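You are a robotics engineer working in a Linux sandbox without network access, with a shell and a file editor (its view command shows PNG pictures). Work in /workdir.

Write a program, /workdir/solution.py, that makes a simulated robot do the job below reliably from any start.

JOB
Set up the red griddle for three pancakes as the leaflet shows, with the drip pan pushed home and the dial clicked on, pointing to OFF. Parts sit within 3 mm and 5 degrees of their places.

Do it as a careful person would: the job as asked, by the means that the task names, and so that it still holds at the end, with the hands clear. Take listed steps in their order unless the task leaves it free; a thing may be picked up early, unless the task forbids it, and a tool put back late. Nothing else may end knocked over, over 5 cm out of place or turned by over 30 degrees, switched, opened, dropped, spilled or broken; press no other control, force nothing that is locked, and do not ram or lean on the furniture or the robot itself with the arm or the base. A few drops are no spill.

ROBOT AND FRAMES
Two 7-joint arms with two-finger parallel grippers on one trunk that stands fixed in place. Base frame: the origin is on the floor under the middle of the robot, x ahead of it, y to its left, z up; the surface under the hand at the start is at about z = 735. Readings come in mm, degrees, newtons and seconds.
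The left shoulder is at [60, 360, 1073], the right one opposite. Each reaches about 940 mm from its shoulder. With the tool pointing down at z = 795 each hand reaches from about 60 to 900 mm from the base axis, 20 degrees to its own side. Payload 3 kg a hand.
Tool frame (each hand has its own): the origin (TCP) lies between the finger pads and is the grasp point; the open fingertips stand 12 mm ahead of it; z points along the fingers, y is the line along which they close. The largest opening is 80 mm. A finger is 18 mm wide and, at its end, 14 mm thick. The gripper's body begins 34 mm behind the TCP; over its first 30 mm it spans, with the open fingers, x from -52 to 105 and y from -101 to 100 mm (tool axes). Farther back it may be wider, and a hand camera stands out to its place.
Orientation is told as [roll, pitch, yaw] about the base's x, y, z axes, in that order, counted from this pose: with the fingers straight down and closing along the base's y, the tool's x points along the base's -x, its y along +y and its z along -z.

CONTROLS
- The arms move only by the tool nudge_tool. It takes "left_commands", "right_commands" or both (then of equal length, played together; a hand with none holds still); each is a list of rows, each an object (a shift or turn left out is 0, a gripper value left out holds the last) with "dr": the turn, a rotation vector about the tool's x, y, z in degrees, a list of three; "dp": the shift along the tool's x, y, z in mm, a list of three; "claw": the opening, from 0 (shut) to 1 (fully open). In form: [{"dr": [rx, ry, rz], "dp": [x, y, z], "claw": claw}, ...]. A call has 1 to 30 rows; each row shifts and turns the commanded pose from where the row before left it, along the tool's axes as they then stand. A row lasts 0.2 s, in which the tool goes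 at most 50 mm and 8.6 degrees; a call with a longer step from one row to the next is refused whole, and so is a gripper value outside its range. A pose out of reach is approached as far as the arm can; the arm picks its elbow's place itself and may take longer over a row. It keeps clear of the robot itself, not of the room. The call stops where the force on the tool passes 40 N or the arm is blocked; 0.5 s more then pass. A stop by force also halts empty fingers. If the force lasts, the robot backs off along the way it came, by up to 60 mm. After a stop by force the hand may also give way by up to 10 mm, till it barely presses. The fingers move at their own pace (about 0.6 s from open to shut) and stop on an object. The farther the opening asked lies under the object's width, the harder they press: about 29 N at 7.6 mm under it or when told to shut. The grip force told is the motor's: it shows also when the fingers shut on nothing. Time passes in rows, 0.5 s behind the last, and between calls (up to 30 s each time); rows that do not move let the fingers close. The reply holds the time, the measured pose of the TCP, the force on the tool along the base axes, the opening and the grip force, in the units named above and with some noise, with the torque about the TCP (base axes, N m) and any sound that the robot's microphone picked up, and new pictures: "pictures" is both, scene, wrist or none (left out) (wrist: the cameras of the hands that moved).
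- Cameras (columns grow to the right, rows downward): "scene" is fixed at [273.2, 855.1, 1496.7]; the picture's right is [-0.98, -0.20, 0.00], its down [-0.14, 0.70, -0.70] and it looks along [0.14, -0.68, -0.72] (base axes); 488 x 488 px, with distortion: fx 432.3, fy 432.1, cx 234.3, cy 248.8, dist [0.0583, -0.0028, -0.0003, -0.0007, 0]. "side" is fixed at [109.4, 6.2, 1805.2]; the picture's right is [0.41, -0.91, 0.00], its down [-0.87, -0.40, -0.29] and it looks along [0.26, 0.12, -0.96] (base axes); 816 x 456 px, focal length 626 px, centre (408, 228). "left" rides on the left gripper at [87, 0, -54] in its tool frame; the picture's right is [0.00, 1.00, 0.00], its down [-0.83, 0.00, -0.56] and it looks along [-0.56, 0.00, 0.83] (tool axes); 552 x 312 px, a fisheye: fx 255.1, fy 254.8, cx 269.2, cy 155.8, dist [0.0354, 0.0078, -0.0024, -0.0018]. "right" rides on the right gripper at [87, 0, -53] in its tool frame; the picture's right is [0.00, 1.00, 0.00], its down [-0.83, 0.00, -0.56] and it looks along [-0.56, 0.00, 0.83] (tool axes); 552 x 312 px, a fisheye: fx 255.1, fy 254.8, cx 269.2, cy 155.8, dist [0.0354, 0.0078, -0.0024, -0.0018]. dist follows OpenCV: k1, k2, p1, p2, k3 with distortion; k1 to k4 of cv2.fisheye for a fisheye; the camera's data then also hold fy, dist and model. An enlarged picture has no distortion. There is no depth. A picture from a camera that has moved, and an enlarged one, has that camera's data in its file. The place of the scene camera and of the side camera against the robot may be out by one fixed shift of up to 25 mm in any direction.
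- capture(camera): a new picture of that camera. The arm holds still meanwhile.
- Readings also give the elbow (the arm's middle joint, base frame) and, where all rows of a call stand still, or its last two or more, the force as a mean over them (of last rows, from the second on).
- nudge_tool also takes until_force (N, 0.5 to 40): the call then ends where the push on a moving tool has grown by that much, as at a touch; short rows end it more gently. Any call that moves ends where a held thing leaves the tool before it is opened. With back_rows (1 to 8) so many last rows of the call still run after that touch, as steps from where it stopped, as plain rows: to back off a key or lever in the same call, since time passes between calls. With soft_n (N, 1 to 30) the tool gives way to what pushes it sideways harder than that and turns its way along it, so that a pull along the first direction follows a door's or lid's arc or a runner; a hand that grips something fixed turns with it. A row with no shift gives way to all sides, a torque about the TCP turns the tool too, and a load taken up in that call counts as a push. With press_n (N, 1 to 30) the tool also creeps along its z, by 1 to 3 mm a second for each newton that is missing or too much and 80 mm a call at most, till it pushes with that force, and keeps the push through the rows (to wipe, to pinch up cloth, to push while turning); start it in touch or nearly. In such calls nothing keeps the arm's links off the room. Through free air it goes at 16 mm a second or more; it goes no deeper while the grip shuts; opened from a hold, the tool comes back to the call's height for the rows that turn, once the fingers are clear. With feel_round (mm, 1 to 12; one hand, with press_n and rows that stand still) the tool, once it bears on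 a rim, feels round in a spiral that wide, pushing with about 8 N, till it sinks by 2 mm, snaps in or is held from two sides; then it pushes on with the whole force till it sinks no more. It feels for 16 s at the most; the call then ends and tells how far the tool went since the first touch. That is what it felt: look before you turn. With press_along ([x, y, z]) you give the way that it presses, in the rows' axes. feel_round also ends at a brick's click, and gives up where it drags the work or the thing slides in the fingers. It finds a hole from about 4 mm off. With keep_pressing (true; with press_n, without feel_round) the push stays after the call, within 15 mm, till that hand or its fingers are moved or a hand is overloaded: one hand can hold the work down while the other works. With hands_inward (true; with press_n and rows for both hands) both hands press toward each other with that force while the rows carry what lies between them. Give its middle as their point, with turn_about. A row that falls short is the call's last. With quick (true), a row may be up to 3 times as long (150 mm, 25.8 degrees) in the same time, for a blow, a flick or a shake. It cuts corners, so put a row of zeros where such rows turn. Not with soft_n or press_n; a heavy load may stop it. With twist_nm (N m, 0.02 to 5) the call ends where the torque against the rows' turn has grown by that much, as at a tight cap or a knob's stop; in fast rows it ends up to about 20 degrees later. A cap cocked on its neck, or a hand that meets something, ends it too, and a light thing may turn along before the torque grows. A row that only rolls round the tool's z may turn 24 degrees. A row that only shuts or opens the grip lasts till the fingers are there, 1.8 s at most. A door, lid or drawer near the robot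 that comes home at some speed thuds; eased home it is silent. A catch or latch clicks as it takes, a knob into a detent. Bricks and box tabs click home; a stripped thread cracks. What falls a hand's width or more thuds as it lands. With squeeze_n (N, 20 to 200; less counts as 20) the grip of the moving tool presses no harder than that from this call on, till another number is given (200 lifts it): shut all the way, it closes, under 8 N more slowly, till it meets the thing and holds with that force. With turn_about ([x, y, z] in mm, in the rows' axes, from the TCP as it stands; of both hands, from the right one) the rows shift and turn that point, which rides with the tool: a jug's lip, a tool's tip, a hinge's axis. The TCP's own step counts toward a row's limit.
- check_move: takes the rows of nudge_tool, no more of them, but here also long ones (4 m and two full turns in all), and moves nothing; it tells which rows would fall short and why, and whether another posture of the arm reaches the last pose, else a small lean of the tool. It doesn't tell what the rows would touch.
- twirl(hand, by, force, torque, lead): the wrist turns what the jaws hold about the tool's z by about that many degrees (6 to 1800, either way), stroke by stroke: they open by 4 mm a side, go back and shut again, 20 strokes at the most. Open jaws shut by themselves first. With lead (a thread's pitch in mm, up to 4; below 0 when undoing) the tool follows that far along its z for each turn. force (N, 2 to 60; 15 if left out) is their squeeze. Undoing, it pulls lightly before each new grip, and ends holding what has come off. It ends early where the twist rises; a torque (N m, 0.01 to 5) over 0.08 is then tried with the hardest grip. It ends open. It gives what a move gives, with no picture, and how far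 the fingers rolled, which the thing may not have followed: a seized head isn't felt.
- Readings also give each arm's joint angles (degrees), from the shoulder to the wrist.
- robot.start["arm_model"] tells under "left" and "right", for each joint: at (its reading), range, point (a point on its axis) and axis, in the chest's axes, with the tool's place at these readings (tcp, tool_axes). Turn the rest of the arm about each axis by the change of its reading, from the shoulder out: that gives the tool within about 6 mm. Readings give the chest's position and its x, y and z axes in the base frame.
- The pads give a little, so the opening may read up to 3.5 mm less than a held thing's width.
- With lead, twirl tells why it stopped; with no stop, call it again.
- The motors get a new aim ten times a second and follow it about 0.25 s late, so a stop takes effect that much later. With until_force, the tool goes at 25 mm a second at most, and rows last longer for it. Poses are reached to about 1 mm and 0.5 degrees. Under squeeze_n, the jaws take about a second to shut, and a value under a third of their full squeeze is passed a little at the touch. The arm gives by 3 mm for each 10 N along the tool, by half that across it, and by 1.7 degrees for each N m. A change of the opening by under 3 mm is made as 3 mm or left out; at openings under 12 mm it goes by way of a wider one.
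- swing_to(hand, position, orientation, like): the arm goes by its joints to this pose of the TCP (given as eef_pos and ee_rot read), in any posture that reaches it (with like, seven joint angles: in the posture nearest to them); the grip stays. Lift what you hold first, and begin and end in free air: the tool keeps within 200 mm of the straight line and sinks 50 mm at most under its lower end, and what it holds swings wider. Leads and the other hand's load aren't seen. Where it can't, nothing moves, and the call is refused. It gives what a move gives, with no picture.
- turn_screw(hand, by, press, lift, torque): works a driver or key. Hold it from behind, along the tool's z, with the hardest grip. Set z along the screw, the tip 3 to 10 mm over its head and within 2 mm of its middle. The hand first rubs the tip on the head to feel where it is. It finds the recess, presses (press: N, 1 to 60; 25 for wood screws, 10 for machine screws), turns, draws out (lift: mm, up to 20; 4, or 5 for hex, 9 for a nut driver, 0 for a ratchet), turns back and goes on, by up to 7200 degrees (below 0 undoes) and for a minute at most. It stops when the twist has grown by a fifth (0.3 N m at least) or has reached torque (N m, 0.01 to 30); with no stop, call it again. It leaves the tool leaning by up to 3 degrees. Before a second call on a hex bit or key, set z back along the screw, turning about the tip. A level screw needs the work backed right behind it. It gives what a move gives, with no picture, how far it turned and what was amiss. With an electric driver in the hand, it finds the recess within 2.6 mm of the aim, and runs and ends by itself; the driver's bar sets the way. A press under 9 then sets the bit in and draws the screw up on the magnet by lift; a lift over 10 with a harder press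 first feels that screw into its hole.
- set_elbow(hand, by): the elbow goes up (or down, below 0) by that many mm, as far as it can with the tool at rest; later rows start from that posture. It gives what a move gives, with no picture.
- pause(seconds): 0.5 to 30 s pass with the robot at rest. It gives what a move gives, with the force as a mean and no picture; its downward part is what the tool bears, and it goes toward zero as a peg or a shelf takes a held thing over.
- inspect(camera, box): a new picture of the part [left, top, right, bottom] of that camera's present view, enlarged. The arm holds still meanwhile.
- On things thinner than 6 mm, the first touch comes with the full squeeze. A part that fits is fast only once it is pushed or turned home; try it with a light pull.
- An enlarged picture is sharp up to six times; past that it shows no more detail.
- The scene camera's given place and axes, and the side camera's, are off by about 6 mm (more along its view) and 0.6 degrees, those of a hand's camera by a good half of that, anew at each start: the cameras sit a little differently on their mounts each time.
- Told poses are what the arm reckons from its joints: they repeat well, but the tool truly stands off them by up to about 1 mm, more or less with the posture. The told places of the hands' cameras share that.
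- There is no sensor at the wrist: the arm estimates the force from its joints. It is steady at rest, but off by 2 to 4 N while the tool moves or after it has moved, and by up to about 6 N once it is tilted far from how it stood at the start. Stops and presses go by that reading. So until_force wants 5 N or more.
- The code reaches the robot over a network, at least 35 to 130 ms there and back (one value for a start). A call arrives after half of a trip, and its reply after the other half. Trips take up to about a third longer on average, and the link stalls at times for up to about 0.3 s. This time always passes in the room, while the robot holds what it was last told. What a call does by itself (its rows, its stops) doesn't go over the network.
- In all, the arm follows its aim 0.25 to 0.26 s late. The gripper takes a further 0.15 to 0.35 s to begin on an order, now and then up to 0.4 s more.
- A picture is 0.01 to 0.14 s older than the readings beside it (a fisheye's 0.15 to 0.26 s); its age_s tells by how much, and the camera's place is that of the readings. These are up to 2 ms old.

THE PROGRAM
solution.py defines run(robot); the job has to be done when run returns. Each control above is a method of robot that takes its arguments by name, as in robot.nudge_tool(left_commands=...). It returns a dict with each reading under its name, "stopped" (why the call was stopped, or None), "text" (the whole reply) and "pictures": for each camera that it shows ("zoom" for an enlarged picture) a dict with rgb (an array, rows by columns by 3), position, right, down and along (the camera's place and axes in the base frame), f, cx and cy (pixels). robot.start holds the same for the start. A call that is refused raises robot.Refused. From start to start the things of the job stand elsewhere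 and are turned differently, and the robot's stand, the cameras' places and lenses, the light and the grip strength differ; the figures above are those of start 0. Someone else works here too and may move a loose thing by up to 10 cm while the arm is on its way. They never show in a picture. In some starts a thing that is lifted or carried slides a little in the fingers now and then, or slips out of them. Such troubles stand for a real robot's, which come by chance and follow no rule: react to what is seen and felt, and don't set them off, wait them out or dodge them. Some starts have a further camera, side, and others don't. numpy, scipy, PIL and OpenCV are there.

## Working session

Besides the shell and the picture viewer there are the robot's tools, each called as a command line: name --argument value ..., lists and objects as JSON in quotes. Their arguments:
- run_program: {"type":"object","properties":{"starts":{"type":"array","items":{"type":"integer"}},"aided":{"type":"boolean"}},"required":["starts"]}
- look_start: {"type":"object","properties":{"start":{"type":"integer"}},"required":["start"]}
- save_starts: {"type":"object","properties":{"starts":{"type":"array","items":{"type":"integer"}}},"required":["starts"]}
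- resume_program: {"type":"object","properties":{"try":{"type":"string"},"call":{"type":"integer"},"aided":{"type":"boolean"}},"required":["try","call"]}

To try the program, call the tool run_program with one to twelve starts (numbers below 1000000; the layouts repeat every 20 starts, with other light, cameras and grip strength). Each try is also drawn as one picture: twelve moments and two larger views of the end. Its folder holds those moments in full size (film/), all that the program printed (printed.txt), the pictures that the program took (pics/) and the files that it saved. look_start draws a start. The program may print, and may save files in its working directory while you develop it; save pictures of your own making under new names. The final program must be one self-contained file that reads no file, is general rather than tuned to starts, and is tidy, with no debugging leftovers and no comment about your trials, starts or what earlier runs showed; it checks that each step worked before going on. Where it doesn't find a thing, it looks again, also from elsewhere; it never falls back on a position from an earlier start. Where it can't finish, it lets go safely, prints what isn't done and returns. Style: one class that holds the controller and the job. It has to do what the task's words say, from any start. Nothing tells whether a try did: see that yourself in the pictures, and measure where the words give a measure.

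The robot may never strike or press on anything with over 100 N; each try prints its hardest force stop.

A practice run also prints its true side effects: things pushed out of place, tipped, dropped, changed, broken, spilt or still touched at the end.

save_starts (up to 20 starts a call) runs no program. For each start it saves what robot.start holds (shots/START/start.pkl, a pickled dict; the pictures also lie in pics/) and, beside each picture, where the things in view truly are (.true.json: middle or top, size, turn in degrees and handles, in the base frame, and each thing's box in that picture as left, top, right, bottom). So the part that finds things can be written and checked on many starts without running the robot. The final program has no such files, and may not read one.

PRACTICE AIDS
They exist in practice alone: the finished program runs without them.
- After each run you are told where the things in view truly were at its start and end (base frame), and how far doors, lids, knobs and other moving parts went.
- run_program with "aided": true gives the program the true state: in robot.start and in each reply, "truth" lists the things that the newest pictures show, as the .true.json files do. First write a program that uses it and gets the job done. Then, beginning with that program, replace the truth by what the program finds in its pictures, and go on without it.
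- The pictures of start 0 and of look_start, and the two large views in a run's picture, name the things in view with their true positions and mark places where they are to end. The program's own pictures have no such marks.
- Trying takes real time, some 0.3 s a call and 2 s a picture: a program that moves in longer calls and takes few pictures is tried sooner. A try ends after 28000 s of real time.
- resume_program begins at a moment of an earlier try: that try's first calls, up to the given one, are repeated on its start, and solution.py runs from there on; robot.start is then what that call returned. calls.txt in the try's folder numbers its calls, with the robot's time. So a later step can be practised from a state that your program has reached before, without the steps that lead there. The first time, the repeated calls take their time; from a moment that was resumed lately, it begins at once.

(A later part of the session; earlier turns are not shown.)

```bash
cd /workdir && cat src/40_find.py src/45_survey.py
```

```text
    # ------------------------------------------------------------------ finding things

    def plan_view(self, view, low, high, z, step):
        """The picture laid on a level plane: the plane's points, their colours and which of them the view sees."""
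        points = np.stack(np.meshgrid(np.arange(low[0], high[0], step), np.arange(low[1], high[1], step), [z]), -1)[:, :, 0]
        seen = self.in_sight(view, points.reshape(-1, 3)).reshape(points.shape[:2])
        return points, self.sample(view.rgb, self.project(view, points)[0]).astype(float), seen

    def spot_griddle(self, view):
        """A first pose of the griddle, from the shape of its red top; None if that isn't in the picture."""
        points, colour, seen = self.plan_view(view, (200, -400), (950, 750), TABLE + 46, 3.0)
        red = seen & (colour[..., 0] > 1.7 * colour[..., 1]) & (colour[..., 0] > 50) & (colour[..., 2] > 0.72 * colour[..., 1])
        count, labels, stats, _ = cv2.connectedComponentsWithStats(cv2.morphologyEx(red.astype(np.uint8), cv2.MORPH_CLOSE, np.ones((3, 3))))
        if count < 2 or stats[1:, cv2.CC_STAT_AREA].max() < 600:
            return None
        middle = points[labels == 1 + stats[1:, cv2.CC_STAT_AREA].argmax()].mean(0)
        poses = np.array([shift(middle[0], middle[1], TABLE) @ turn(z=yaw) @ shift(x, y)
                          for yaw in range(-138, -41, SHAPES["griddle"].yaw_step)
                          for x in range(-60, 61, 6) for y in range(0, 85, 6)])
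        scores = self.agreement(view, SHAPES["griddle"].edges[::4], poses, 3.0).mean(1)
        tries = [self.fit("griddle", self.search("griddle", poses[i], [view], (4, 4, 2, 0.1, 0.1, 2))[0], [view], doubt=LEVEL)
                 for i in np.argsort(-scores)[:4]]
        pose, share = max(tries, key=lambda found: found[1])
        return pose if share > 0.3 else None

    def spot_leaflet(self, views):
        """Notes the leaflet that stands behind the griddle, so that the hands keep clear of it."""
        poses = np.array([self.griddle.pose @ shift(x, y) @ turn(z=yaw)
                          for x in range(-250, 251, 10) for y in range(100, 280, 6) for yaw in range(-21, 22, 3)])
        rows = SHAPES["leaflet"].edges[::2]
        points = rows[:, :3] @ poses[:, :3, :3].transpose(0, 2, 1) + poses[:, None, :3, 3]
        scores = np.zeros(len(poses))
        for view in views:
            inside = (abs(self.project(view, points)[0] - len(view.rgb) / 2) < len(view.rgb) / 2 - 4).all(-1)
            if inside.any():
                scores += (self.agreement(view, rows, poses, 4.0) * inside).sum(1)
        pose, share = self.fit("leaflet", poses[scores.argmax()], views, 6.0, LEVEL)
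        if share > 0.35:
            self.things.append(thing("leaflet", pose))

    def solve_mount(self, hand, views, guess):
        """Finds how the hand's camera really sits, from views of the griddle from several sides. Returns the
        griddle's pose, or None if the views don't agree on it."""
        corners = carry(RECESS, [(x, y, 0) for x in (-130, 130) for y in (-100, 50)])
        loose, sightings = (7, 7, 6, 0.6, 0.6, 1.5), []
        self.mount_error[hand] = np.eye(4)
        for view in views:
            pose, share = max((self.fit("griddle", self.search("griddle", guess, [view], loose, count=300)[0], [view], doubt=loose)
                               for _ in range(3)), key=lambda found: found[1])
            if share > 0.6:
                sightings.append((view, carry(inverse(view.told) @ pose, corners)))
        if len(sightings) < 3:
            return None

        def unpack(x):
            return shift(*x[:3]) @ turn(*x[3:6]), shift(*x[6:8], TABLE - guess[2, 3]) @ guess @ turn(z=x[8])

        def errors(x):
            mount_error, pose = unpack(x)
            gaps = [carry(view.told @ mount_error, local) - carry(pose, corners) for view, local in sightings]
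            return np.r_[np.ravel(gaps) / 0.6, x[:3] / 3, x[3:6] / 0.4]

        self.mount_error[hand], pose = unpack(least_squares(errors, np.zeros(9), loss="soft_l1").x)
        pose, share = self.fit("griddle", pose, [view for view, _ in sightings], 2.0, LEVEL, calibrate=True)
        return pose if share > 0.6 else None

    def edge_map(self, views, low, high):
        """For each point of a grid by height, x and y, the quadratic form that tells how well an edge in a given
        direction through it agrees with the views. It is padded all round."""
        z, x, y = np.meshgrid(TABLE + np.arange(0, 156, LAYER), *(np.arange(low[k], high[k], CELL) for k in (0, 1)), indexing="ij")
        grid = np.stack([x, y, z], -1)
        total, count = np.zeros((len(PAIRS), *x.shape), np.float32), np.zeros(x.shape, np.float32)
        for view in views:
            seen = self.in_sight(view, grid[5].reshape(-1, 3)).reshape(x.shape[1:])
            if seen.sum() < 100:
                continue
            rows, columns = (slice(index.min(), index.max() + 2) for index in np.nonzero(seen))
            pixels, scale = self.project(view, grid[:, rows, columns])
            inside = seen[rows, columns] & ((pixels > 3) & (pixels < len(view.rgb) - 4)).all(-1)
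            field = inside * (self.sample(self.directions(view, float(np.clip(np.round(2 / np.median(scale)), 2, 8))), pixels) @ (1, -1j))
            spots = pixels @ (1, 1j)
            ways = [np.gradient(spots, step, axis=axis) for axis, step in ((1, CELL), (2, CELL), (0, LAYER))]
            field /= (abs(ways[0]) ** 2 + abs(ways[1]) ** 2) / 2
            for layer, (i, k) in zip(total, PAIRS):
                layer[:, rows, columns] -= (field * ways[i] * ways[k]).real * (1 + (i != k))
            count[:, rows, columns] += inside
        return np.pad(total / (count + 0.5), ((0, 0), (0, 0), (PAD, PAD), (PAD, PAD)))

    @staticmethod
    def score_map(edge_map, rows, rest):
        """How well the edges of a shape at the pose rest agree with an edge map, for each shift over its grid."""
        score = np.zeros(np.subtract(edge_map.shape[2:], 2 * PAD), np.float32)
        cells = np.round(carry(rest, rows[:, :3]) / (CELL, CELL, LAYER)).astype(int) + (PAD, PAD, 0)
        tangents = rows[:, 3:6] @ rest[:3, :3].T
        for (x, y, z), weights in zip(cells, tangents[:, PAIRS].prod(2)):
            for k in np.flatnonzero(abs(weights) > 0.08):
                window = edge_map[k, np.clip(z, 0, edge_map.shape[1] - 1), x:x + score.shape[0], y:y + score.shape[1]]
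                cv2.scaleAdd(window, weights[k], score, score)
        return score / np.sqrt((tangents[:, :2] ** 2).sum())

    def proposals(self, kind, edge_map, low, tilts, floors, count):
        """The parts of a kind, tilted in one of some ways and at one of some heights, that best match an edge map."""
        model, peaks = SHAPES[kind], []
        for tilt in tilts:
            rows = self.outline(kind, carry(inverse(tilt), 350 * UP)) if model.mark is None or lean(tilt) > 1 else model.mark
            rows = rows[np.linspace(0, len(rows) - 1, 64).astype(int)]
            yaws = range(0, 360, model.yaw_step or (15 if 1 < lean(tilt) < 179 else 360))
            for rest in [shift(z=floor) @ turn(z=yaw) @ standing(kind, tilt) for yaw in yaws for floor in floors]:
                score = self.score_map(edge_map, rows, rest)
                for _ in range(min(count, 3 + 100 // len(yaws))):
                    x, y = np.unravel_index(score.argmax(), score.shape)
                    peaks.append((score[x, y], thing(kind, shift(low[0] + x * CELL, low[1] + y * CELL, TABLE) @ rest)))
                    score[max(0, x - 7):x + 8, max(0, y - 7):y + 8] = -np.inf
        chosen = []
        for _, part in sorted(peaks, key=lambda peak: -peak[0]):
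            if not any(alike(part, earlier) for earlier in chosen) and self.fits_in(part):
                chosen.append(part)
                if len(chosen) == count:
                    break
        return chosen

    def best_views(self, views, part, count=4):
        """The views that show most of a thing, from nearest above it."""
        shown = [self.in_sight(view, surface(part)[::9]).mean() for view in views]
        merit = [share / length(self.camera(view)[:3, 3] - centre(part)) for share, view in zip(shown, views)]
        return [views[i] for i in np.argsort(merit)[::-1][:count] if shown[i] > 0.4]

    def sightings(self, views, parts):
        """Proposed parts fitted to the views, each with its merit. It takes more to count in an odd pose, on top of
        something, or where one was sought in vain before."""
        found = []
        for part in parts:
            if best := self.best_views(views, part):
                tilt = 4 if part.kind == "plate" else 6 if lean(part.pose) < 1 else 9
                part.pose, merit = self.recognise_resting(part.kind, part.pose, best, (3, 3, 3, tilt, tilt, 4), [self.griddle])
                odd = int(lean(part.pose) > UPSET) + int(not on_table(part))
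                ghosts = sum(ghost.kind == part.kind and alike(part, ghost) for ghost in self.ghosts)
                found.append((merit - 0.1 * odd - 0.25 * ghosts, part))
        return found

    def detect(self, views, low, high, fallen=False):
        """Adds the missing parts that the views show between two corners of the table; with fallen, also in odd poses."""
        edge_map, found = self.edge_map(views, low, high), []
        floors = (1, 7, 48) if fallen else (1, 7)
        for kind in filter(self.missing, KIT):
            upright = self.sightings(views, self.proposals(kind, edge_map, low, [np.eye(4)], floors, 2 * self.missing(kind) + 4))
            found += upright
            if fallen and sum(merit > 1.1 and self.fits_in(part) for merit, part in upright) < self.missing(kind):
                found += self.sightings(views, self.proposals(kind, edge_map, low, SHAPES[kind].tilts, floors, 16))
        for merit, part in sorted(found, key=lambda sighting: -sighting[0]):
            if merit > SURE and self.missing(part.kind) and self.fits_in(part):
                self.things.append(part)

    def missing(self, kind):
        return KIT[kind] - sum(item.kind == kind for item in self.things)

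    def fits_in(self, part):
        """Whether a sighting rests on something, and lies in nothing that is known to be there."""
        model, middle = SHAPES[part.kind], centre(part)[None]
        for item in self.things:
            solid = SHAPES[item.kind].boxes if item.kind in ("griddle", "plate") else SHAPES[item.kind].bounds
            nests = item.place is not None and item.kind in ("ring", "collar") and item.kind != part.kind
            if not nests and (gap(item.pose, solid, middle) < 1 or gap(part.pose, model.bounds, centre(item)[None]) < 1):
                return False
        x, y, _ = abs(carry(inverse(self.griddle.pose), middle[0]))
        return on_table(part) or (x < 155 and y < 88 and gap(part.pose, model.bounds, np.vstack(self.clouds())) < 8)


    # ------------------------------------------------------------------ looking round

    def glance(self, hand, pose, target=None, size=None):
        if not self.travel(hand, pose, OPENING) and self.swing(hand, pose):
            self.travel(hand, pose, OPENING)
        return self.picture(hand, target, size)

    def look_at(self, hand, part, margin=0.0):
        return self.picture(hand, centre(part), 1.2 * SHAPES[part.kind].size + margin)

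    def views_round(self, hand, target, distance, size, count):
        """Pictures of a point from easy poses that differ as much as they can."""
        self.use(hand)
        clouds = self.clouds()
        poses = [self.viewpoint(hand, target, distance, yaw, slant) for yaw in range(-105, 106, 15) for slant in (10, 25, 40)]
        ease = np.array([-200 * self.strain(hand, pose) + 20 * self.clearance(hand, pose, clouds) for pose in poses])
        chosen = [poses[np.argmax(ease - [abs(heading(pose @ DOWN)) / 10 for pose in poses])]]
        while len(chosen) < count:
            apart = [min(angle_between(pose, earlier) for earlier in chosen) for pose in poses]
            chosen.append(poses[np.argmax(ease + np.minimum(apart, 70))])
        chosen.sort(key=lambda pose: self.wrist_yaw(hand, pose))
        return [self.glance(hand, pose, target, size) for pose in chosen]

    def sweep(self, hand, across, rows, yaw=0.0):
        """Pictures from above of a grid on the hand's side of the griddle."""
        self.use(hand)
        spots = [(-SIDE[hand] * x, y) for index, x in enumerate(across) for y in rows[::(-1) ** index]]
        poses = [self.viewpoint(hand, carry(self.griddle.pose, (x, y, 46)), 350, yaw, 14 if y > 0 else 4) for x, y in spots]
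        return [self.glance(hand, pose) for pose in poses if self.strain(hand, pose) < 1.2]

    def find_griddle(self):
        for hand, x, y in (("left", 540, 150), ("left", 480, 400), ("right", 540, -100), ("left", 620, 250), ("right", 500, -350)):
            self.use(hand)
            pose = self.spot_griddle(self.glance(hand, self.viewpoint(hand, np.array([x, y, TABLE + 46]), 420, 0, 10)))
            if pose is not None:
                return pose
        raise RuntimeError("the griddle was not found")

    def tune(self, hand):
        """Finds how a hand's camera sits and where exactly the griddle stands."""
        for distance in (320, 360, 300):
            pose = self.solve_mount(hand, self.views_round(hand, carry(self.griddle.pose, 46 * UP), distance, 350, 4), self.griddle.pose)
            self.griddle.pose = self.find_griddle() if pose is None else pose
            if pose is not None:
                return
        raise RuntimeError(f"the {hand} camera could not be tuned")

    def survey(self):
        """Finds the griddle, tunes both hand cameras on it, and finds what lies round it."""
        self.griddle = thing("griddle", self.find_griddle(), np.eye(4))
        self.things.append(self.griddle)
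        views = []
        for hand in HANDS:
            self.tune(hand)
            views += self.sweep(hand, (140, 300, 460), (50, -110))
        self.spot_leaflet(views)
        self.detect(views, self.griddle.pose[:2, 3] - (320, 570), self.griddle.pose[:2, 3] + (220, 570))
        self.search_table()

    def search_table(self):
        """While parts are missing, looks over both halves of the table, each time from other places."""
        for hand in (self.working, other(self.working)):
            if any(map(self.missing, KIT)):
                views = self.sweep(hand, np.arange(0, 500, 160) + self.rng.uniform(0, 80), (90, -40, -170), self.rng.uniform(-30, 30))
                self.detect(views, self.griddle.pose[:2, 3] - (340, 680), self.griddle.pose[:2, 3] + (260, 680), fallen=True)
        self.vain_searches = self.vain_searches + 1 if any(map(self.missing, KIT)) else 0
        if self.vain_searches > 3:
            raise RuntimeError("no " + " and no ".join(filter(self.missing, KIT)) + " was found")
        if self.vain_searches:
            self.ghosts = []

    def look_for(self, hand, part):
        """Looks from several sides round the spot where a part was thought to be, and then over the whole table."""
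        spot, reach = np.append(centre(part)[:2], TABLE + 40), 130 + SHAPES[part.kind].size / 3
        views = self.views_round(hand, spot, max(330, 1.7 * reach), 2.4 * reach, 3)
        if not (part.pushed and self.confirm(part, views, 1.5)):
            self.things = self.besides(part)
            self.detect(views, spot[:2] - reach, spot[:2] + reach, fallen=True)
            if self.missing(part.kind):
                self.search_table()

    def confirm(self, part, views, doubt):
        """Corrects the pose of a part that rests near where it was thought to be; tells whether it is there."""
        if part.kind == "pan" and self.engaged(part, SLOT):
            return self.confirm_in_slot(part, views)
        for scale in (1, 2.5):
            pose, merit = self.recognise_resting(part.kind, part.pose, views, scale * doubt * np.repeat([1, 1.3], 3),
                                                 self.besides(part), int(160 * scale))
            if merit > (0.8 if scale == 1 else SURE):
                part.pose = pose
                return True
        return False

    def confirm_in_slot(self, pan, views):
        """As confirm, for the pan in its slot, where little of it shows and it sags a little at the handle."""
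        guess = self.griddle.pose @ shift(0, -max(self.offset(pan, SLOT)[1], 0), 0.4) @ SLOT @ turn(x=1.2)
        pose, merit = self.recognise("pan", guess, views, (2.5, 2.5, 0.2, 0.3, 0.3, 0.6), self.besides(pan))
        if merit > 0.45:
            pan.pose = pose
        return merit > 0.45

    def measure_held(self, hand, view):
        """Finds how the held part now sits in the fingers; tells whether it was seen there."""
        part = self.held[hand]
        for scale in (1, 3, 6):
            pose, merit = self.recognise(part.kind, view.tool @ part.in_hand, [view], scale * np.repeat([1.2, 2], 3),
                                         self.besides(part), 100 + 60 * scale)
            if merit > (0.8 if scale == 1 else SURE):
                part.pose, part.in_hand = pose, inverse(view.tool) @ pose
                return True
        return False

    def measure_griddle(self, views):
        """Corrects the pose of the griddle, with all that is on it; tells whether it was seen."""
        for scale in (1, 3):
            doubt = (2 * scale, 2 * scale, 0.8, 0.1, 0.1, 0.5 * scale)
            pose, merit = self.recognise("griddle", self.griddle.pose, views, doubt, self.besides(self.griddle), 160 * scale)
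            if merit > (0.8 if scale == 1 else SURE):
                self.set_griddle(pose)
                return True
        return False

    def set_griddle(self, pose):
        pose = levelled(pose)
        pose[2, 3] = np.clip(pose[2, 3], TABLE - 2, TABLE + 2)
        for item in self.things:
            if item.place is not None:
                item.pose = pose @ item.place

    def play(self, kind, place, views):
        """How far the part of a kind that lies under a place has shifted in its seat, as a pose in the griddle's frame."""
        base = min((item for item in self.things if item.kind == kind and item.place is not None),
                   key=lambda item: length((item.place - place)[:3, 3]))
        pose, merit = self.recognise(kind, base.pose, views, (0.8, 0.8, 0.2, 0.1, 0.1, 0.1), self.besides(base))
        way = (inverse(self.griddle.pose) @ pose @ inverse(base.place) @ place - place)[:2, 3]
        return shift(*np.clip(way, -2.5, 2.5) * (merit > 0.5))

    def review(self):
        """Looks at the griddle from several sides, and counts as loose again what is no longer in its place on it."""
        for distance in (330, 370):
            views = self.views_round(self.working, carry(self.griddle.pose, (0, -15, 60)), distance, 380, 3)
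            if self.measure_griddle(views):
                break
            self.set_griddle(self.find_griddle())
        placed = [item for kind in KIT for item in self.things if item.kind == kind and item.place is not None]
        for index, part in enumerate(placed):
            above = np.reshape([item.pose[:3, 3] for item in placed[index + 1:]], (-1, 3))
            if gap(part.pose, SHAPES[part.kind].bounds, above) > 1:
                place, part.place = part.place, None
                if not self.confirm(part, views, 1.0):
                    self.look_for(self.working, part)
                elif self.is_at(part, place, 1.4):
                    part.pose, part.place = self.griddle.pose @ place, place
```

```bash
cd /workdir && cat src/50_plan.py
```

```text
    # ------------------------------------------------------------------ planning

    def besides(self, part):
        return [item for item in self.things if item is not part]

    def clouds(self, part=None, near=None):
        """The surfaces of all things but one, or of those that a hand at the pose near could meet."""
        clouds = [surface(item) for item in self.besides(part)]
        return [cloud for cloud in clouds if near is None or length(cloud[:, :2] - near[:2, 3]).min() < 260]

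    def clearance(self, hand, pose, clouds):
        """The least gap, up to 30 mm, that the hand at a pose and what it holds leave to the things and the boards."""
        part = self.held[hand]
        solids = [(pose, gripper(self.width(hand) if part else OPENING))]
        if part:
            solids.append((pose @ part.in_hand, SHAPES[part.kind].bounds))
        cloud = np.vstack([np.zeros((1, 3)), *clouds])
        return min(min(gap(at, boxes, cloud), lowest(at, boxes).min() - TABLE - BOARD) for at, boxes in solids)

    def travel(self, hand, goal, opening=None):
        """Goes up, across and down to a pose, no higher than it takes to clear everything; tells whether it got there."""
        start, part = self.tool(hand), self.held[hand]
        stops = [start, goal]
        if length((goal - start)[:2, 3]) > 15 or angle_between(start, goal) > 10:
            clouds, low = self.clouds(part), min(start[2, 3], goal[2, 3], TABLE + 380)
            for level in np.arange(low if part else max(low, TABLE + 200), TABLE + 390, 10):
                stops = self.crossing(hand, start, goal, level) + [goal]
                if all(self.clearance(hand, pose, clouds) >= (14 if part else 25) for pose in self.trace(hand, stops[:-1], 20)):
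                    break
        rise, rest = self.rows(hand, [start, stops[0]], 20 if part else 45), self.rows(hand, stops, 30 if part else 45)
        if opening is not None:
            rest[0]["claw"] = opening / OPENING
        self.nudge(hand, rise + rest + [{}, {}])
        return self.reached(hand, goal)

    def awkwardness(self, hand, pose, opening, clouds):
        """The cost of a pose of the hand, from the arm's strain, tight gaps, a turned wrist, reaching into the far corners
        of the table, where other work stands, and having failed there before. NEVER or more if it can't be taken."""
        strain = self.strain(hand, pose)
        if strain > 1.5:
            return NEVER * strain
        boxes = gripper(opening)
        gaps = np.array([gap(pose, boxes, cloud) for cloud in clouds] + [lowest(pose, boxes[:5]).min() - TABLE - BOARD])
        ends = carry(inverse(self.griddle.pose) @ pose, [(0, -100, -34), (0, 100, -34), (105, 0, -38), (0, 0, -260)])
        overreach = ((abs(ends[:, 0]) + ends[:, 1] - 560) * (ends[:, 2] < 230)).max()
        failures = sum(max(0.0, 1 - angle_between(at, pose) / 35) for who, at in self.barred
                       if who == hand and length((at - pose)[:3, 3]) < 50)
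        return (5 * strain ** 2 + 8 * (strain > 1) + (np.maximum(14 - gaps, 0) ** 2).sum() / 50 + NEVER * (gaps.min() < 1)
                + abs(self.wrist_yaw(hand, pose)) / 300 + abs(self.bearing(hand, pose)) / 150 + max(0.0, overreach) / 40 + 15 * failures)

    def holds(self, part, pose):
        """The costs of holding a part at a pose, by hand, grip and spin."""
        model, clouds = SHAPES[part.kind], self.clouds(part, pose)
        return np.array([[[self.awkwardness(hand, pose @ spin @ way.pose, way.opening, clouds) + way.cost / 2
                           for spin in model.spins] for way in model.grips] for hand in HANDS])

    def route(self, kind, place):
        """The poses through which a part goes to a place."""
        return [self.griddle.pose @ shift(*stop) @ place for stop in (*WAYS[kind].route, (0, 0, 0))]

    def free_spots(self, part, origin, rest=None):
        """Poses in which a part could be set down on the table, a board or where it came from; upright, or tilted as rest."""
        cloud, model = np.vstack(self.clouds(part)), SHAPES[part.kind]
        bases = [self.griddle.pose @ shift(*spot) for spot in SPOTS] + [shift(z=TABLE - origin[2, 3]) @ levelled(origin)]
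        yaws = range(0, 360, 45 if model.keyed or rest is not None else 360)
        spots = [base @ turn(z=yaw) @ (np.eye(4) if rest is None else rest) for base in bases for yaw in yaws]
        room = [gap(spot, model.bounds, cloud) for spot in spots]
        return [spot for spot, free in zip(spots, room) if free >= min(20, max(room))]

    def plan(self, part, place):
        """The cheapest hand and grip that take a part to its place, or else to a spot from which it can get there."""
        model, route = SHAPES[part.kind], self.route(part.kind, place)
        if lean(part.pose) > UPSET:
            return self.plan_turn(part)
        pick, put = self.holds(part, part.pose), np.max([self.holds(part, pose) for pose in route], 0)
        put[HANDS.index("left")] += 25 * WAYS[part.kind].braced
        put += 40 * any(item.place is None and gap(route[-1], model.bounds, surface(item)) < 2 for item in self.besides(part))
        options = [(put, 0.0, None)]
        if (pick.min(2) + put.min(2)).min() > pick.min() + put.min() + 3 and not self.engaged(part, place):
            for spot in self.free_spots(part, part.pose):
                between = self.holds(part, spot)
                options.append((between, (between.min(2) + put.min(2)).min() + 3, spot))
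        costs = pick.min(2) + np.array([end.min(2) + extra for end, extra, _ in options])
        option, hand, way = np.unravel_index(costs.argmin(), costs.shape)
        if costs.min() >= NEVER and not self.engaged(part, place):
            return self.plan_turn(part)
        end, _, spot = options[option]
        spun = model.spins[end[hand, way].argmin()]
        return plan_of(costs.min(), part, HANDS[hand], model.grips[way], model.spins[pick[hand, way].argmin()],
                       *((place @ spun, None) if spot is None else (None, spot @ spun)))

    def plan_turn(self, part):
        """The cheapest hand and slanted grip by which a part that has fallen over is set down more upright."""
        model, plans = SHAPES[part.kind], [plan_of(NEVER, part)]
        clouds, floor = self.clouds(part), surface(part)[:, 2].min()
        for way in model.turning:
            picks = [(spin, part.pose @ spin @ way.pose) for spin in model.symmetries]
            picks = [(spin, pose) for spin, pose in picks
                     if lean(pose @ DOWN) < 65 and abs(pose[2, 1]) < 0.3 and lowest(pose, gripper(way.opening)).min() > floor + 1]
            rest = landing(part.kind, inverse(way.pose), way.opening)
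            if not picks or lean(rest) > max(UPSET, lean(part.pose) - 30):
                continue
            spots = self.free_spots(part, shift(*centre(part)), rest)
            for hand in HANDS:
                pick = [self.awkwardness(hand, pose, way.opening, clouds) + (lean(pose @ DOWN) / 45) ** 2 for _, pose in picks]
                if min(pick) < NEVER:
                    put = [self.awkwardness(hand, spot @ way.pose, way.opening, clouds) for spot in spots]
                    plans.append(plan_of(min(pick) + min(put) + (lean(rest) / 25) ** 2 + 4, part, hand, way,
                                         picks[np.argmin(pick)][0], spot=spots[np.argmin(put)]))
        return min(plans, key=lambda plan: plan.cost)

    def can_do(self, plan):
        """Whether the arm can follow a plan, if need be from a fresh posture. Bars the pose at which it can't."""
        hand, part = plan.hand, plan.part
        ends = [plan.spot] if plan.place is None else self.route(part.kind, plan.place)
        pick, put = ([raised(poses[0] @ plan.grip.pose, TABLE + 200)] + [pose @ plan.grip.pose for pose in poses]
                     for poses in ([part.pose @ plan.spin], ends))
        self.use(hand)
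        if not self.twisted(hand) and self.can_follow(hand, pick, put):
            return True
        self.swing(hand, pick[0])
        if self.can_follow(hand, pick, put):
            return True
        self.barred.append((hand, put[-1] if self.can_follow(hand, pick) else pick[-1]))
        return False
```

```bash
cd /workdir && cat src/60_handle.py
```

```text
    # ------------------------------------------------------------------ handling

    def holding(self, hand):
        """Whether nothing has left the fingers and, where they were told to shut, they are as far apart as the part is wide."""
        way = self.held[hand].grip
        return not self.held[hand].lost and (way.shut > 0 or (self.width(hand) > 1.0 and abs(self.width(hand) - way.width) < 5))

    def seen_held(self, hand):
        return self.holding(hand) and self.measure_held(hand, self.look_at(hand, self.held[hand]))

    def carry_to(self, hand, *poses, **options):
        self.move(hand, *(pose @ inverse(self.held[hand].in_hand) for pose in poses), **options)

    def bear_down(self, hand, force, rows, **options):
        self.nudge(hand, [{} for _ in range(rows)], press_n=force, press_along=(-UP @ self.tool(hand)[:3, :3]).tolist(), **options)

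    def approach(self, plan):
        """Looks at a part twice on the way down to it; tells whether it lies as planned. If it is gone, looks for it."""
        hand, part, way = plan.hand, plan.part, plan.grip
        part.pose = planned = part.pose @ plan.spin
        for back, margin, doubt in ((100, 40, 2.5), (0, 10, 1.5)):
            if not self.travel(hand, hover(part, way, 16) @ shift(z=-back), way.opening):
                if back and not self.stopped:
                    continue
                self.barred.append((hand, planned @ way.pose))
                return False
            if not self.confirm(part, [self.look_at(hand, part, margin)], doubt):
                self.ghosts.append(thing(part.kind, part.pose))
                self.look_for(hand, part)
                return False
            if length((part.pose - planned)[:3, 3]) > 14 or angle_between(part.pose, planned) > 12:
                return False
        return self.awkwardness(hand, part.pose @ way.pose, way.opening, self.clouds(part)) < NEVER

    def seize(self, hand, part, way):
        """Goes down by feel and grips; tells whether the part is then in the fingers."""
        goal = part.pose @ way.pose
        self.move(hand, hover(part, way, 8), goal, step=5, until_force=8)
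        self.held[hand], part.grip, part.in_hand, part.lost = part, way, inverse(self.tool(hand)) @ part.pose, False
        if self.miss(hand, goal)[0] < 4:
            self.set_opening(hand, way.shut)
            if self.holding(hand):
                return True
        self.barred.append((hand, goal))
        self.release(hand)
        self.look_for(hand, part)
        return False

    def release(self, hand):
        """Opens the fingers and rises clear of the part."""
        part, self.held[hand] = self.held[hand], None
        self.set_opening(hand, part.grip.opening)
        self.move(hand, shift(z=55) @ self.tool(hand), step=20, rest=2)
        self.unbrace()

    def brace(self, hand):
        """Holds the griddle down with shut fingers, so that it doesn't slide away from the pan; tells whether it does."""
        tip = self.griddle.pose @ BRACES[hand] @ shift(z=-12)
        above = shift(z=30) @ tip
        if not self.bracing:
            self.bracing = hand
            if not self.can_follow(hand, [raised(tip, TABLE + 250), tip]):
                self.swing(hand, tip)
            if not self.travel(hand, above, 0):
                return False
            self.move(hand, tip, step=4, until_force=6)
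            self.bear_down(hand, 28, 10, keep_pressing=True)
        return self.reading[hand + "_contact_force"][2] > 15

    def unbrace(self):
        if self.bracing:
            self.move(self.bracing, shift(z=30) @ self.tool(self.bracing), step=10)
            self.park(self.bracing)
            self.bracing = None

    def offset(self, part, place):
        """How far a part is from a place: across its way in, short along that, and in angle."""
        error = inverse(place) @ inverse(self.griddle.pose) @ part.pose
        way, ahead = place[:3, :3] @ error[:3, 3], WAYS[part.kind].ahead
        return length(np.cross(way, ahead)), -way @ ahead, length(rotvec(error)) if SHAPES[part.kind].keyed else lean(error)

    def is_at(self, part, place, slack=1.0):
        across, short, angle = np.divide(self.offset(part, place), slack)
        return across < 3.8 and -5 < short < 2.4 and angle < 4.4

    def is_home(self, part, place):
        return self.is_at(part, place) and (part.pushed or not WAYS[part.kind].presses)

    def engaged(self, part, place):
        """Whether a part has entered its place, so that it can only go on or straight back."""
        across, short, _ = self.offset(part, place)
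        return across < 6 and -15 < short < WAYS[part.kind].mouth and lean(part.pose) < 8

    def line_up(self, hand, place):
        """Carries the held part to the start of its way in and measures it and its place.
        Returns the place as it was measured, or None if something is amiss."""
        part = self.held[hand]
        way, part.pushed = WAYS[part.kind], False
        if not self.travel(hand, self.route(part.kind, place)[0] @ inverse(part.in_hand)):
            if self.holding(hand):
                self.barred.append((hand, self.griddle.pose @ place @ inverse(part.in_hand)))
            return None
        close, wide = self.look_at(hand, part), self.picture(hand)
        if not (self.holding(hand) and self.measure_held(hand, close) and self.measure_griddle([wide])):
            return None
        cost = self.awkwardness(hand, self.griddle.pose @ place @ inverse(part.in_hand), part.grip.opening, self.clouds(part))
        if cost >= NEVER or lean(part.grip.pose @ part.in_hand) > way.askew:
            return None
        return self.play(way.base, place, [close, wide]) @ place if way.base else place

    def push_in(self, hand, place):
        """Goes the last of the way by feel; tells whether the part got to its place."""
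        part = self.held[hand]
        way, self.heard = WAYS[part.kind], ""
        self.carry_to(hand, self.griddle.pose @ shift(*way.ahead * way.past) @ place, step=2.5, rest=2, until_force=way.touch)
        if way.feel and self.offset(part, place)[1] > way.mouth and self.holding(hand):
            self.bear_down(hand, 8, 2, feel_round=way.feel)
        part.pushed = self.click_on(hand, place) if way.presses else self.seen_held(hand) and self.is_at(part, place)
        return part.pushed

    def slide_in(self, hand, place):
        """Pushes the held pan along its slot, aiming anew as the arm gives under the drag, and then takes the load off.
        Tells whether it got to the end."""
        part, way, ahead = self.held[hand], WAYS["pan"], self.griddle.pose[:3, 1]
        for _ in range(5):
            aim = shift(*ahead * (self.offset(part, place)[1] + way.past)) @ self.tool(hand)
            self.move(hand, aim, step=2.5, rest=2, until_force=way.touch, soft_n=8)
            part.pushed = self.holding(hand) and self.engaged(part, place)
            if not part.pushed or self.offset(part, place)[1] < 0.5:
                break
        arrived = part.pushed and self.offset(part, place)[1] < 1.5
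        self.move(hand, shift(*ahead * min(ahead @ self.reading[hand + "_contact_force"], 0) / 3) @ self.tool(hand), rest=2)
        return arrived

    def click_on(self, hand, place):
        """Presses the held part home once it is seen to have entered its place and to be square, for it can't be
        turned afterwards. Tells whether it was heard to snap."""
        part, yaw = self.held[hand], heading(self.griddle.pose @ place)
        for _ in range(3):
            if "snap" in self.heard or not (self.seen_held(hand) and self.engaged(part, place)):
                break
            square = abs(wrap(heading(part.pose) - yaw)) < 2 and lean(part.pose) < 4
            self.carry_to(hand, shift(*part.pose[:3, 3]) @ turn(z=yaw), rest=2)
            for force in WAYS[part.kind].presses:
                if square and "snap" not in self.heard:
                    self.move(hand, shift(z=-18) @ self.tool(hand), step=2.5, until_force=force)
            if square:
                break
        return "snap" in self.heard

    def put(self, hand, place):
        """Brings the held part into its place, in up to three tries; tells whether it is there.
        One that resists a light pull is left where it is."""
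        part, seat = self.held[hand], place
        way = WAYS[part.kind]
        for attempt in range(3):
            entered = self.engaged(part, place)
            if not entered:
                seat = self.line_up(hand, place)
                if seat is None:
                    return False
                seat = shift(*self.rng.normal(0, 0.6 * attempt, 3) * (abs(way.ahead) < 0.5)) @ seat
            if way.braced and not self.brace(other(hand)):
                self.barred.append((hand, self.griddle.pose @ place @ inverse(part.in_hand)))
                return False
            if not entered:
                self.carry_to(hand, *self.route(part.kind, seat)[:-1], step=15, rest=2)
            if self.holding(hand) and (self.slide_in if way.braced else self.push_in)(hand, seat):
                return True
            if self.holding(hand) and not part.pushed and (attempt or way.presses or not self.engaged(part, place)):
                self.carry_to(hand, self.route(part.kind, seat)[-2], step=3, until_force=9)
                part.pushed = bool(self.stopped) and self.engaged(part, place)
            if part.pushed or not self.holding(hand):
                break
        return False

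    def put_aside(self, hand, origin, spot=None):
        """Lowers the held part by feel at a spot or, without one or failing that, at the easiest that is free."""
        part = self.held[hand]
        for attempt in range(4):
            if attempt or spot is None:
                clouds = self.clouds(part)
                spot = min((free @ spin for free in self.free_spots(part, origin) for spin in SHAPES[part.kind].spins),
                           key=lambda free: self.awkwardness(hand, free @ inverse(part.in_hand), part.grip.opening, clouds))
            if self.travel(hand, shift(z=25) @ spot @ inverse(part.in_hand)) or not self.holding(hand):
                break
            self.barred.append((hand, spot @ inverse(part.in_hand)))
        if self.holding(hand):
            part.pushed = False
            self.seen_held(hand)
            self.carry_to(hand, shift(z=16) @ spot, step=8, until_force=10)
            self.move(hand, shift(z=TABLE - 1 - surface(part)[:, 2].min()) @ self.tool(hand), step=3, until_force=6)

    def deliver(self, plan):
        """Takes the held part where it was planned to go, or else aside, lets go and sees where it is."""
        hand, part, origin = plan.hand, plan.part, plan.part.pose
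        placed = plan.place is not None and self.put(hand, plan.place)
        if self.holding(hand) and not placed and not (plan.place is not None and self.engaged(part, plan.place)):
            self.unbrace()
            self.put_aside(hand, origin, plan.spot)
        stands = self.holding(hand) and lean(part.pose) < 8
        self.release(hand)
        if part.pushed and WAYS[part.kind].braced:
            self.measure_griddle([self.picture(hand)])
        if not (stands and self.confirm(part, [self.look_at(hand, part, 10)], 1.0)):
            self.look_for(hand, part)
        if plan.place is not None and not placed:
            self.review()

    # ------------------------------------------------------------------ the job

    def steps_left(self):
        return [(kind, place) for kind, place in STEPS if not any(item.place is place for item in self.things)]

    def advance(self, kind, place):
        """Ticks a step off if a part is seen in its place; else has one go at it."""
        loose = [item for item in self.things if item.kind == kind and item.place is None]
        for part in loose:
            if self.is_home(part, place):
                part.pose, part.place, self.barred = self.griddle.pose @ place, place, []
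                return
            if part.pushed and WAYS[kind].presses and self.engaged(part, place):
                raise RuntimeError(f"the {kind} has snapped on askew")
        plan = min((self.plan(part, place) for part in loose), key=lambda plan: plan.cost, default=None)
        if plan is None or plan.cost >= NEVER:
            self.things = [item for item in self.things if item.kind != kind or item.place is not None or item.pushed]
            self.search_table()
        elif self.can_do(plan) and self.approach(plan) and not self.is_home(plan.part, place):
            if self.seize(plan.hand, plan.part, plan.grip):
                self.deliver(plan)

    def work(self):
        self.survey()
        tries = [0] * (len(STEPS) + 1)
        while steps := self.steps_left():
            tries[len(steps)] += 1
            if tries[len(steps)] > 18:
                raise RuntimeError(f"the {steps[0][0]} could not be put in its place")
            self.advance(*steps[0])
            if not self.steps_left():
                self.review()

    def run(self):
        try:
            self.work()
            print("The griddle is set up.")
        except (RuntimeError, ValueError, self.robot.Refused) as trouble:
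            print(f"Stopped: {trouble}. Not in place: {', '.join(kind for kind, _ in self.steps_left())}.")
        self.unbrace()
        for hand in HANDS:
            if self.held[hand]:
                self.put_aside(hand, self.griddle.pose @ shift(*SPOTS[0]))
                self.release(hand)
            self.park(hand)
```

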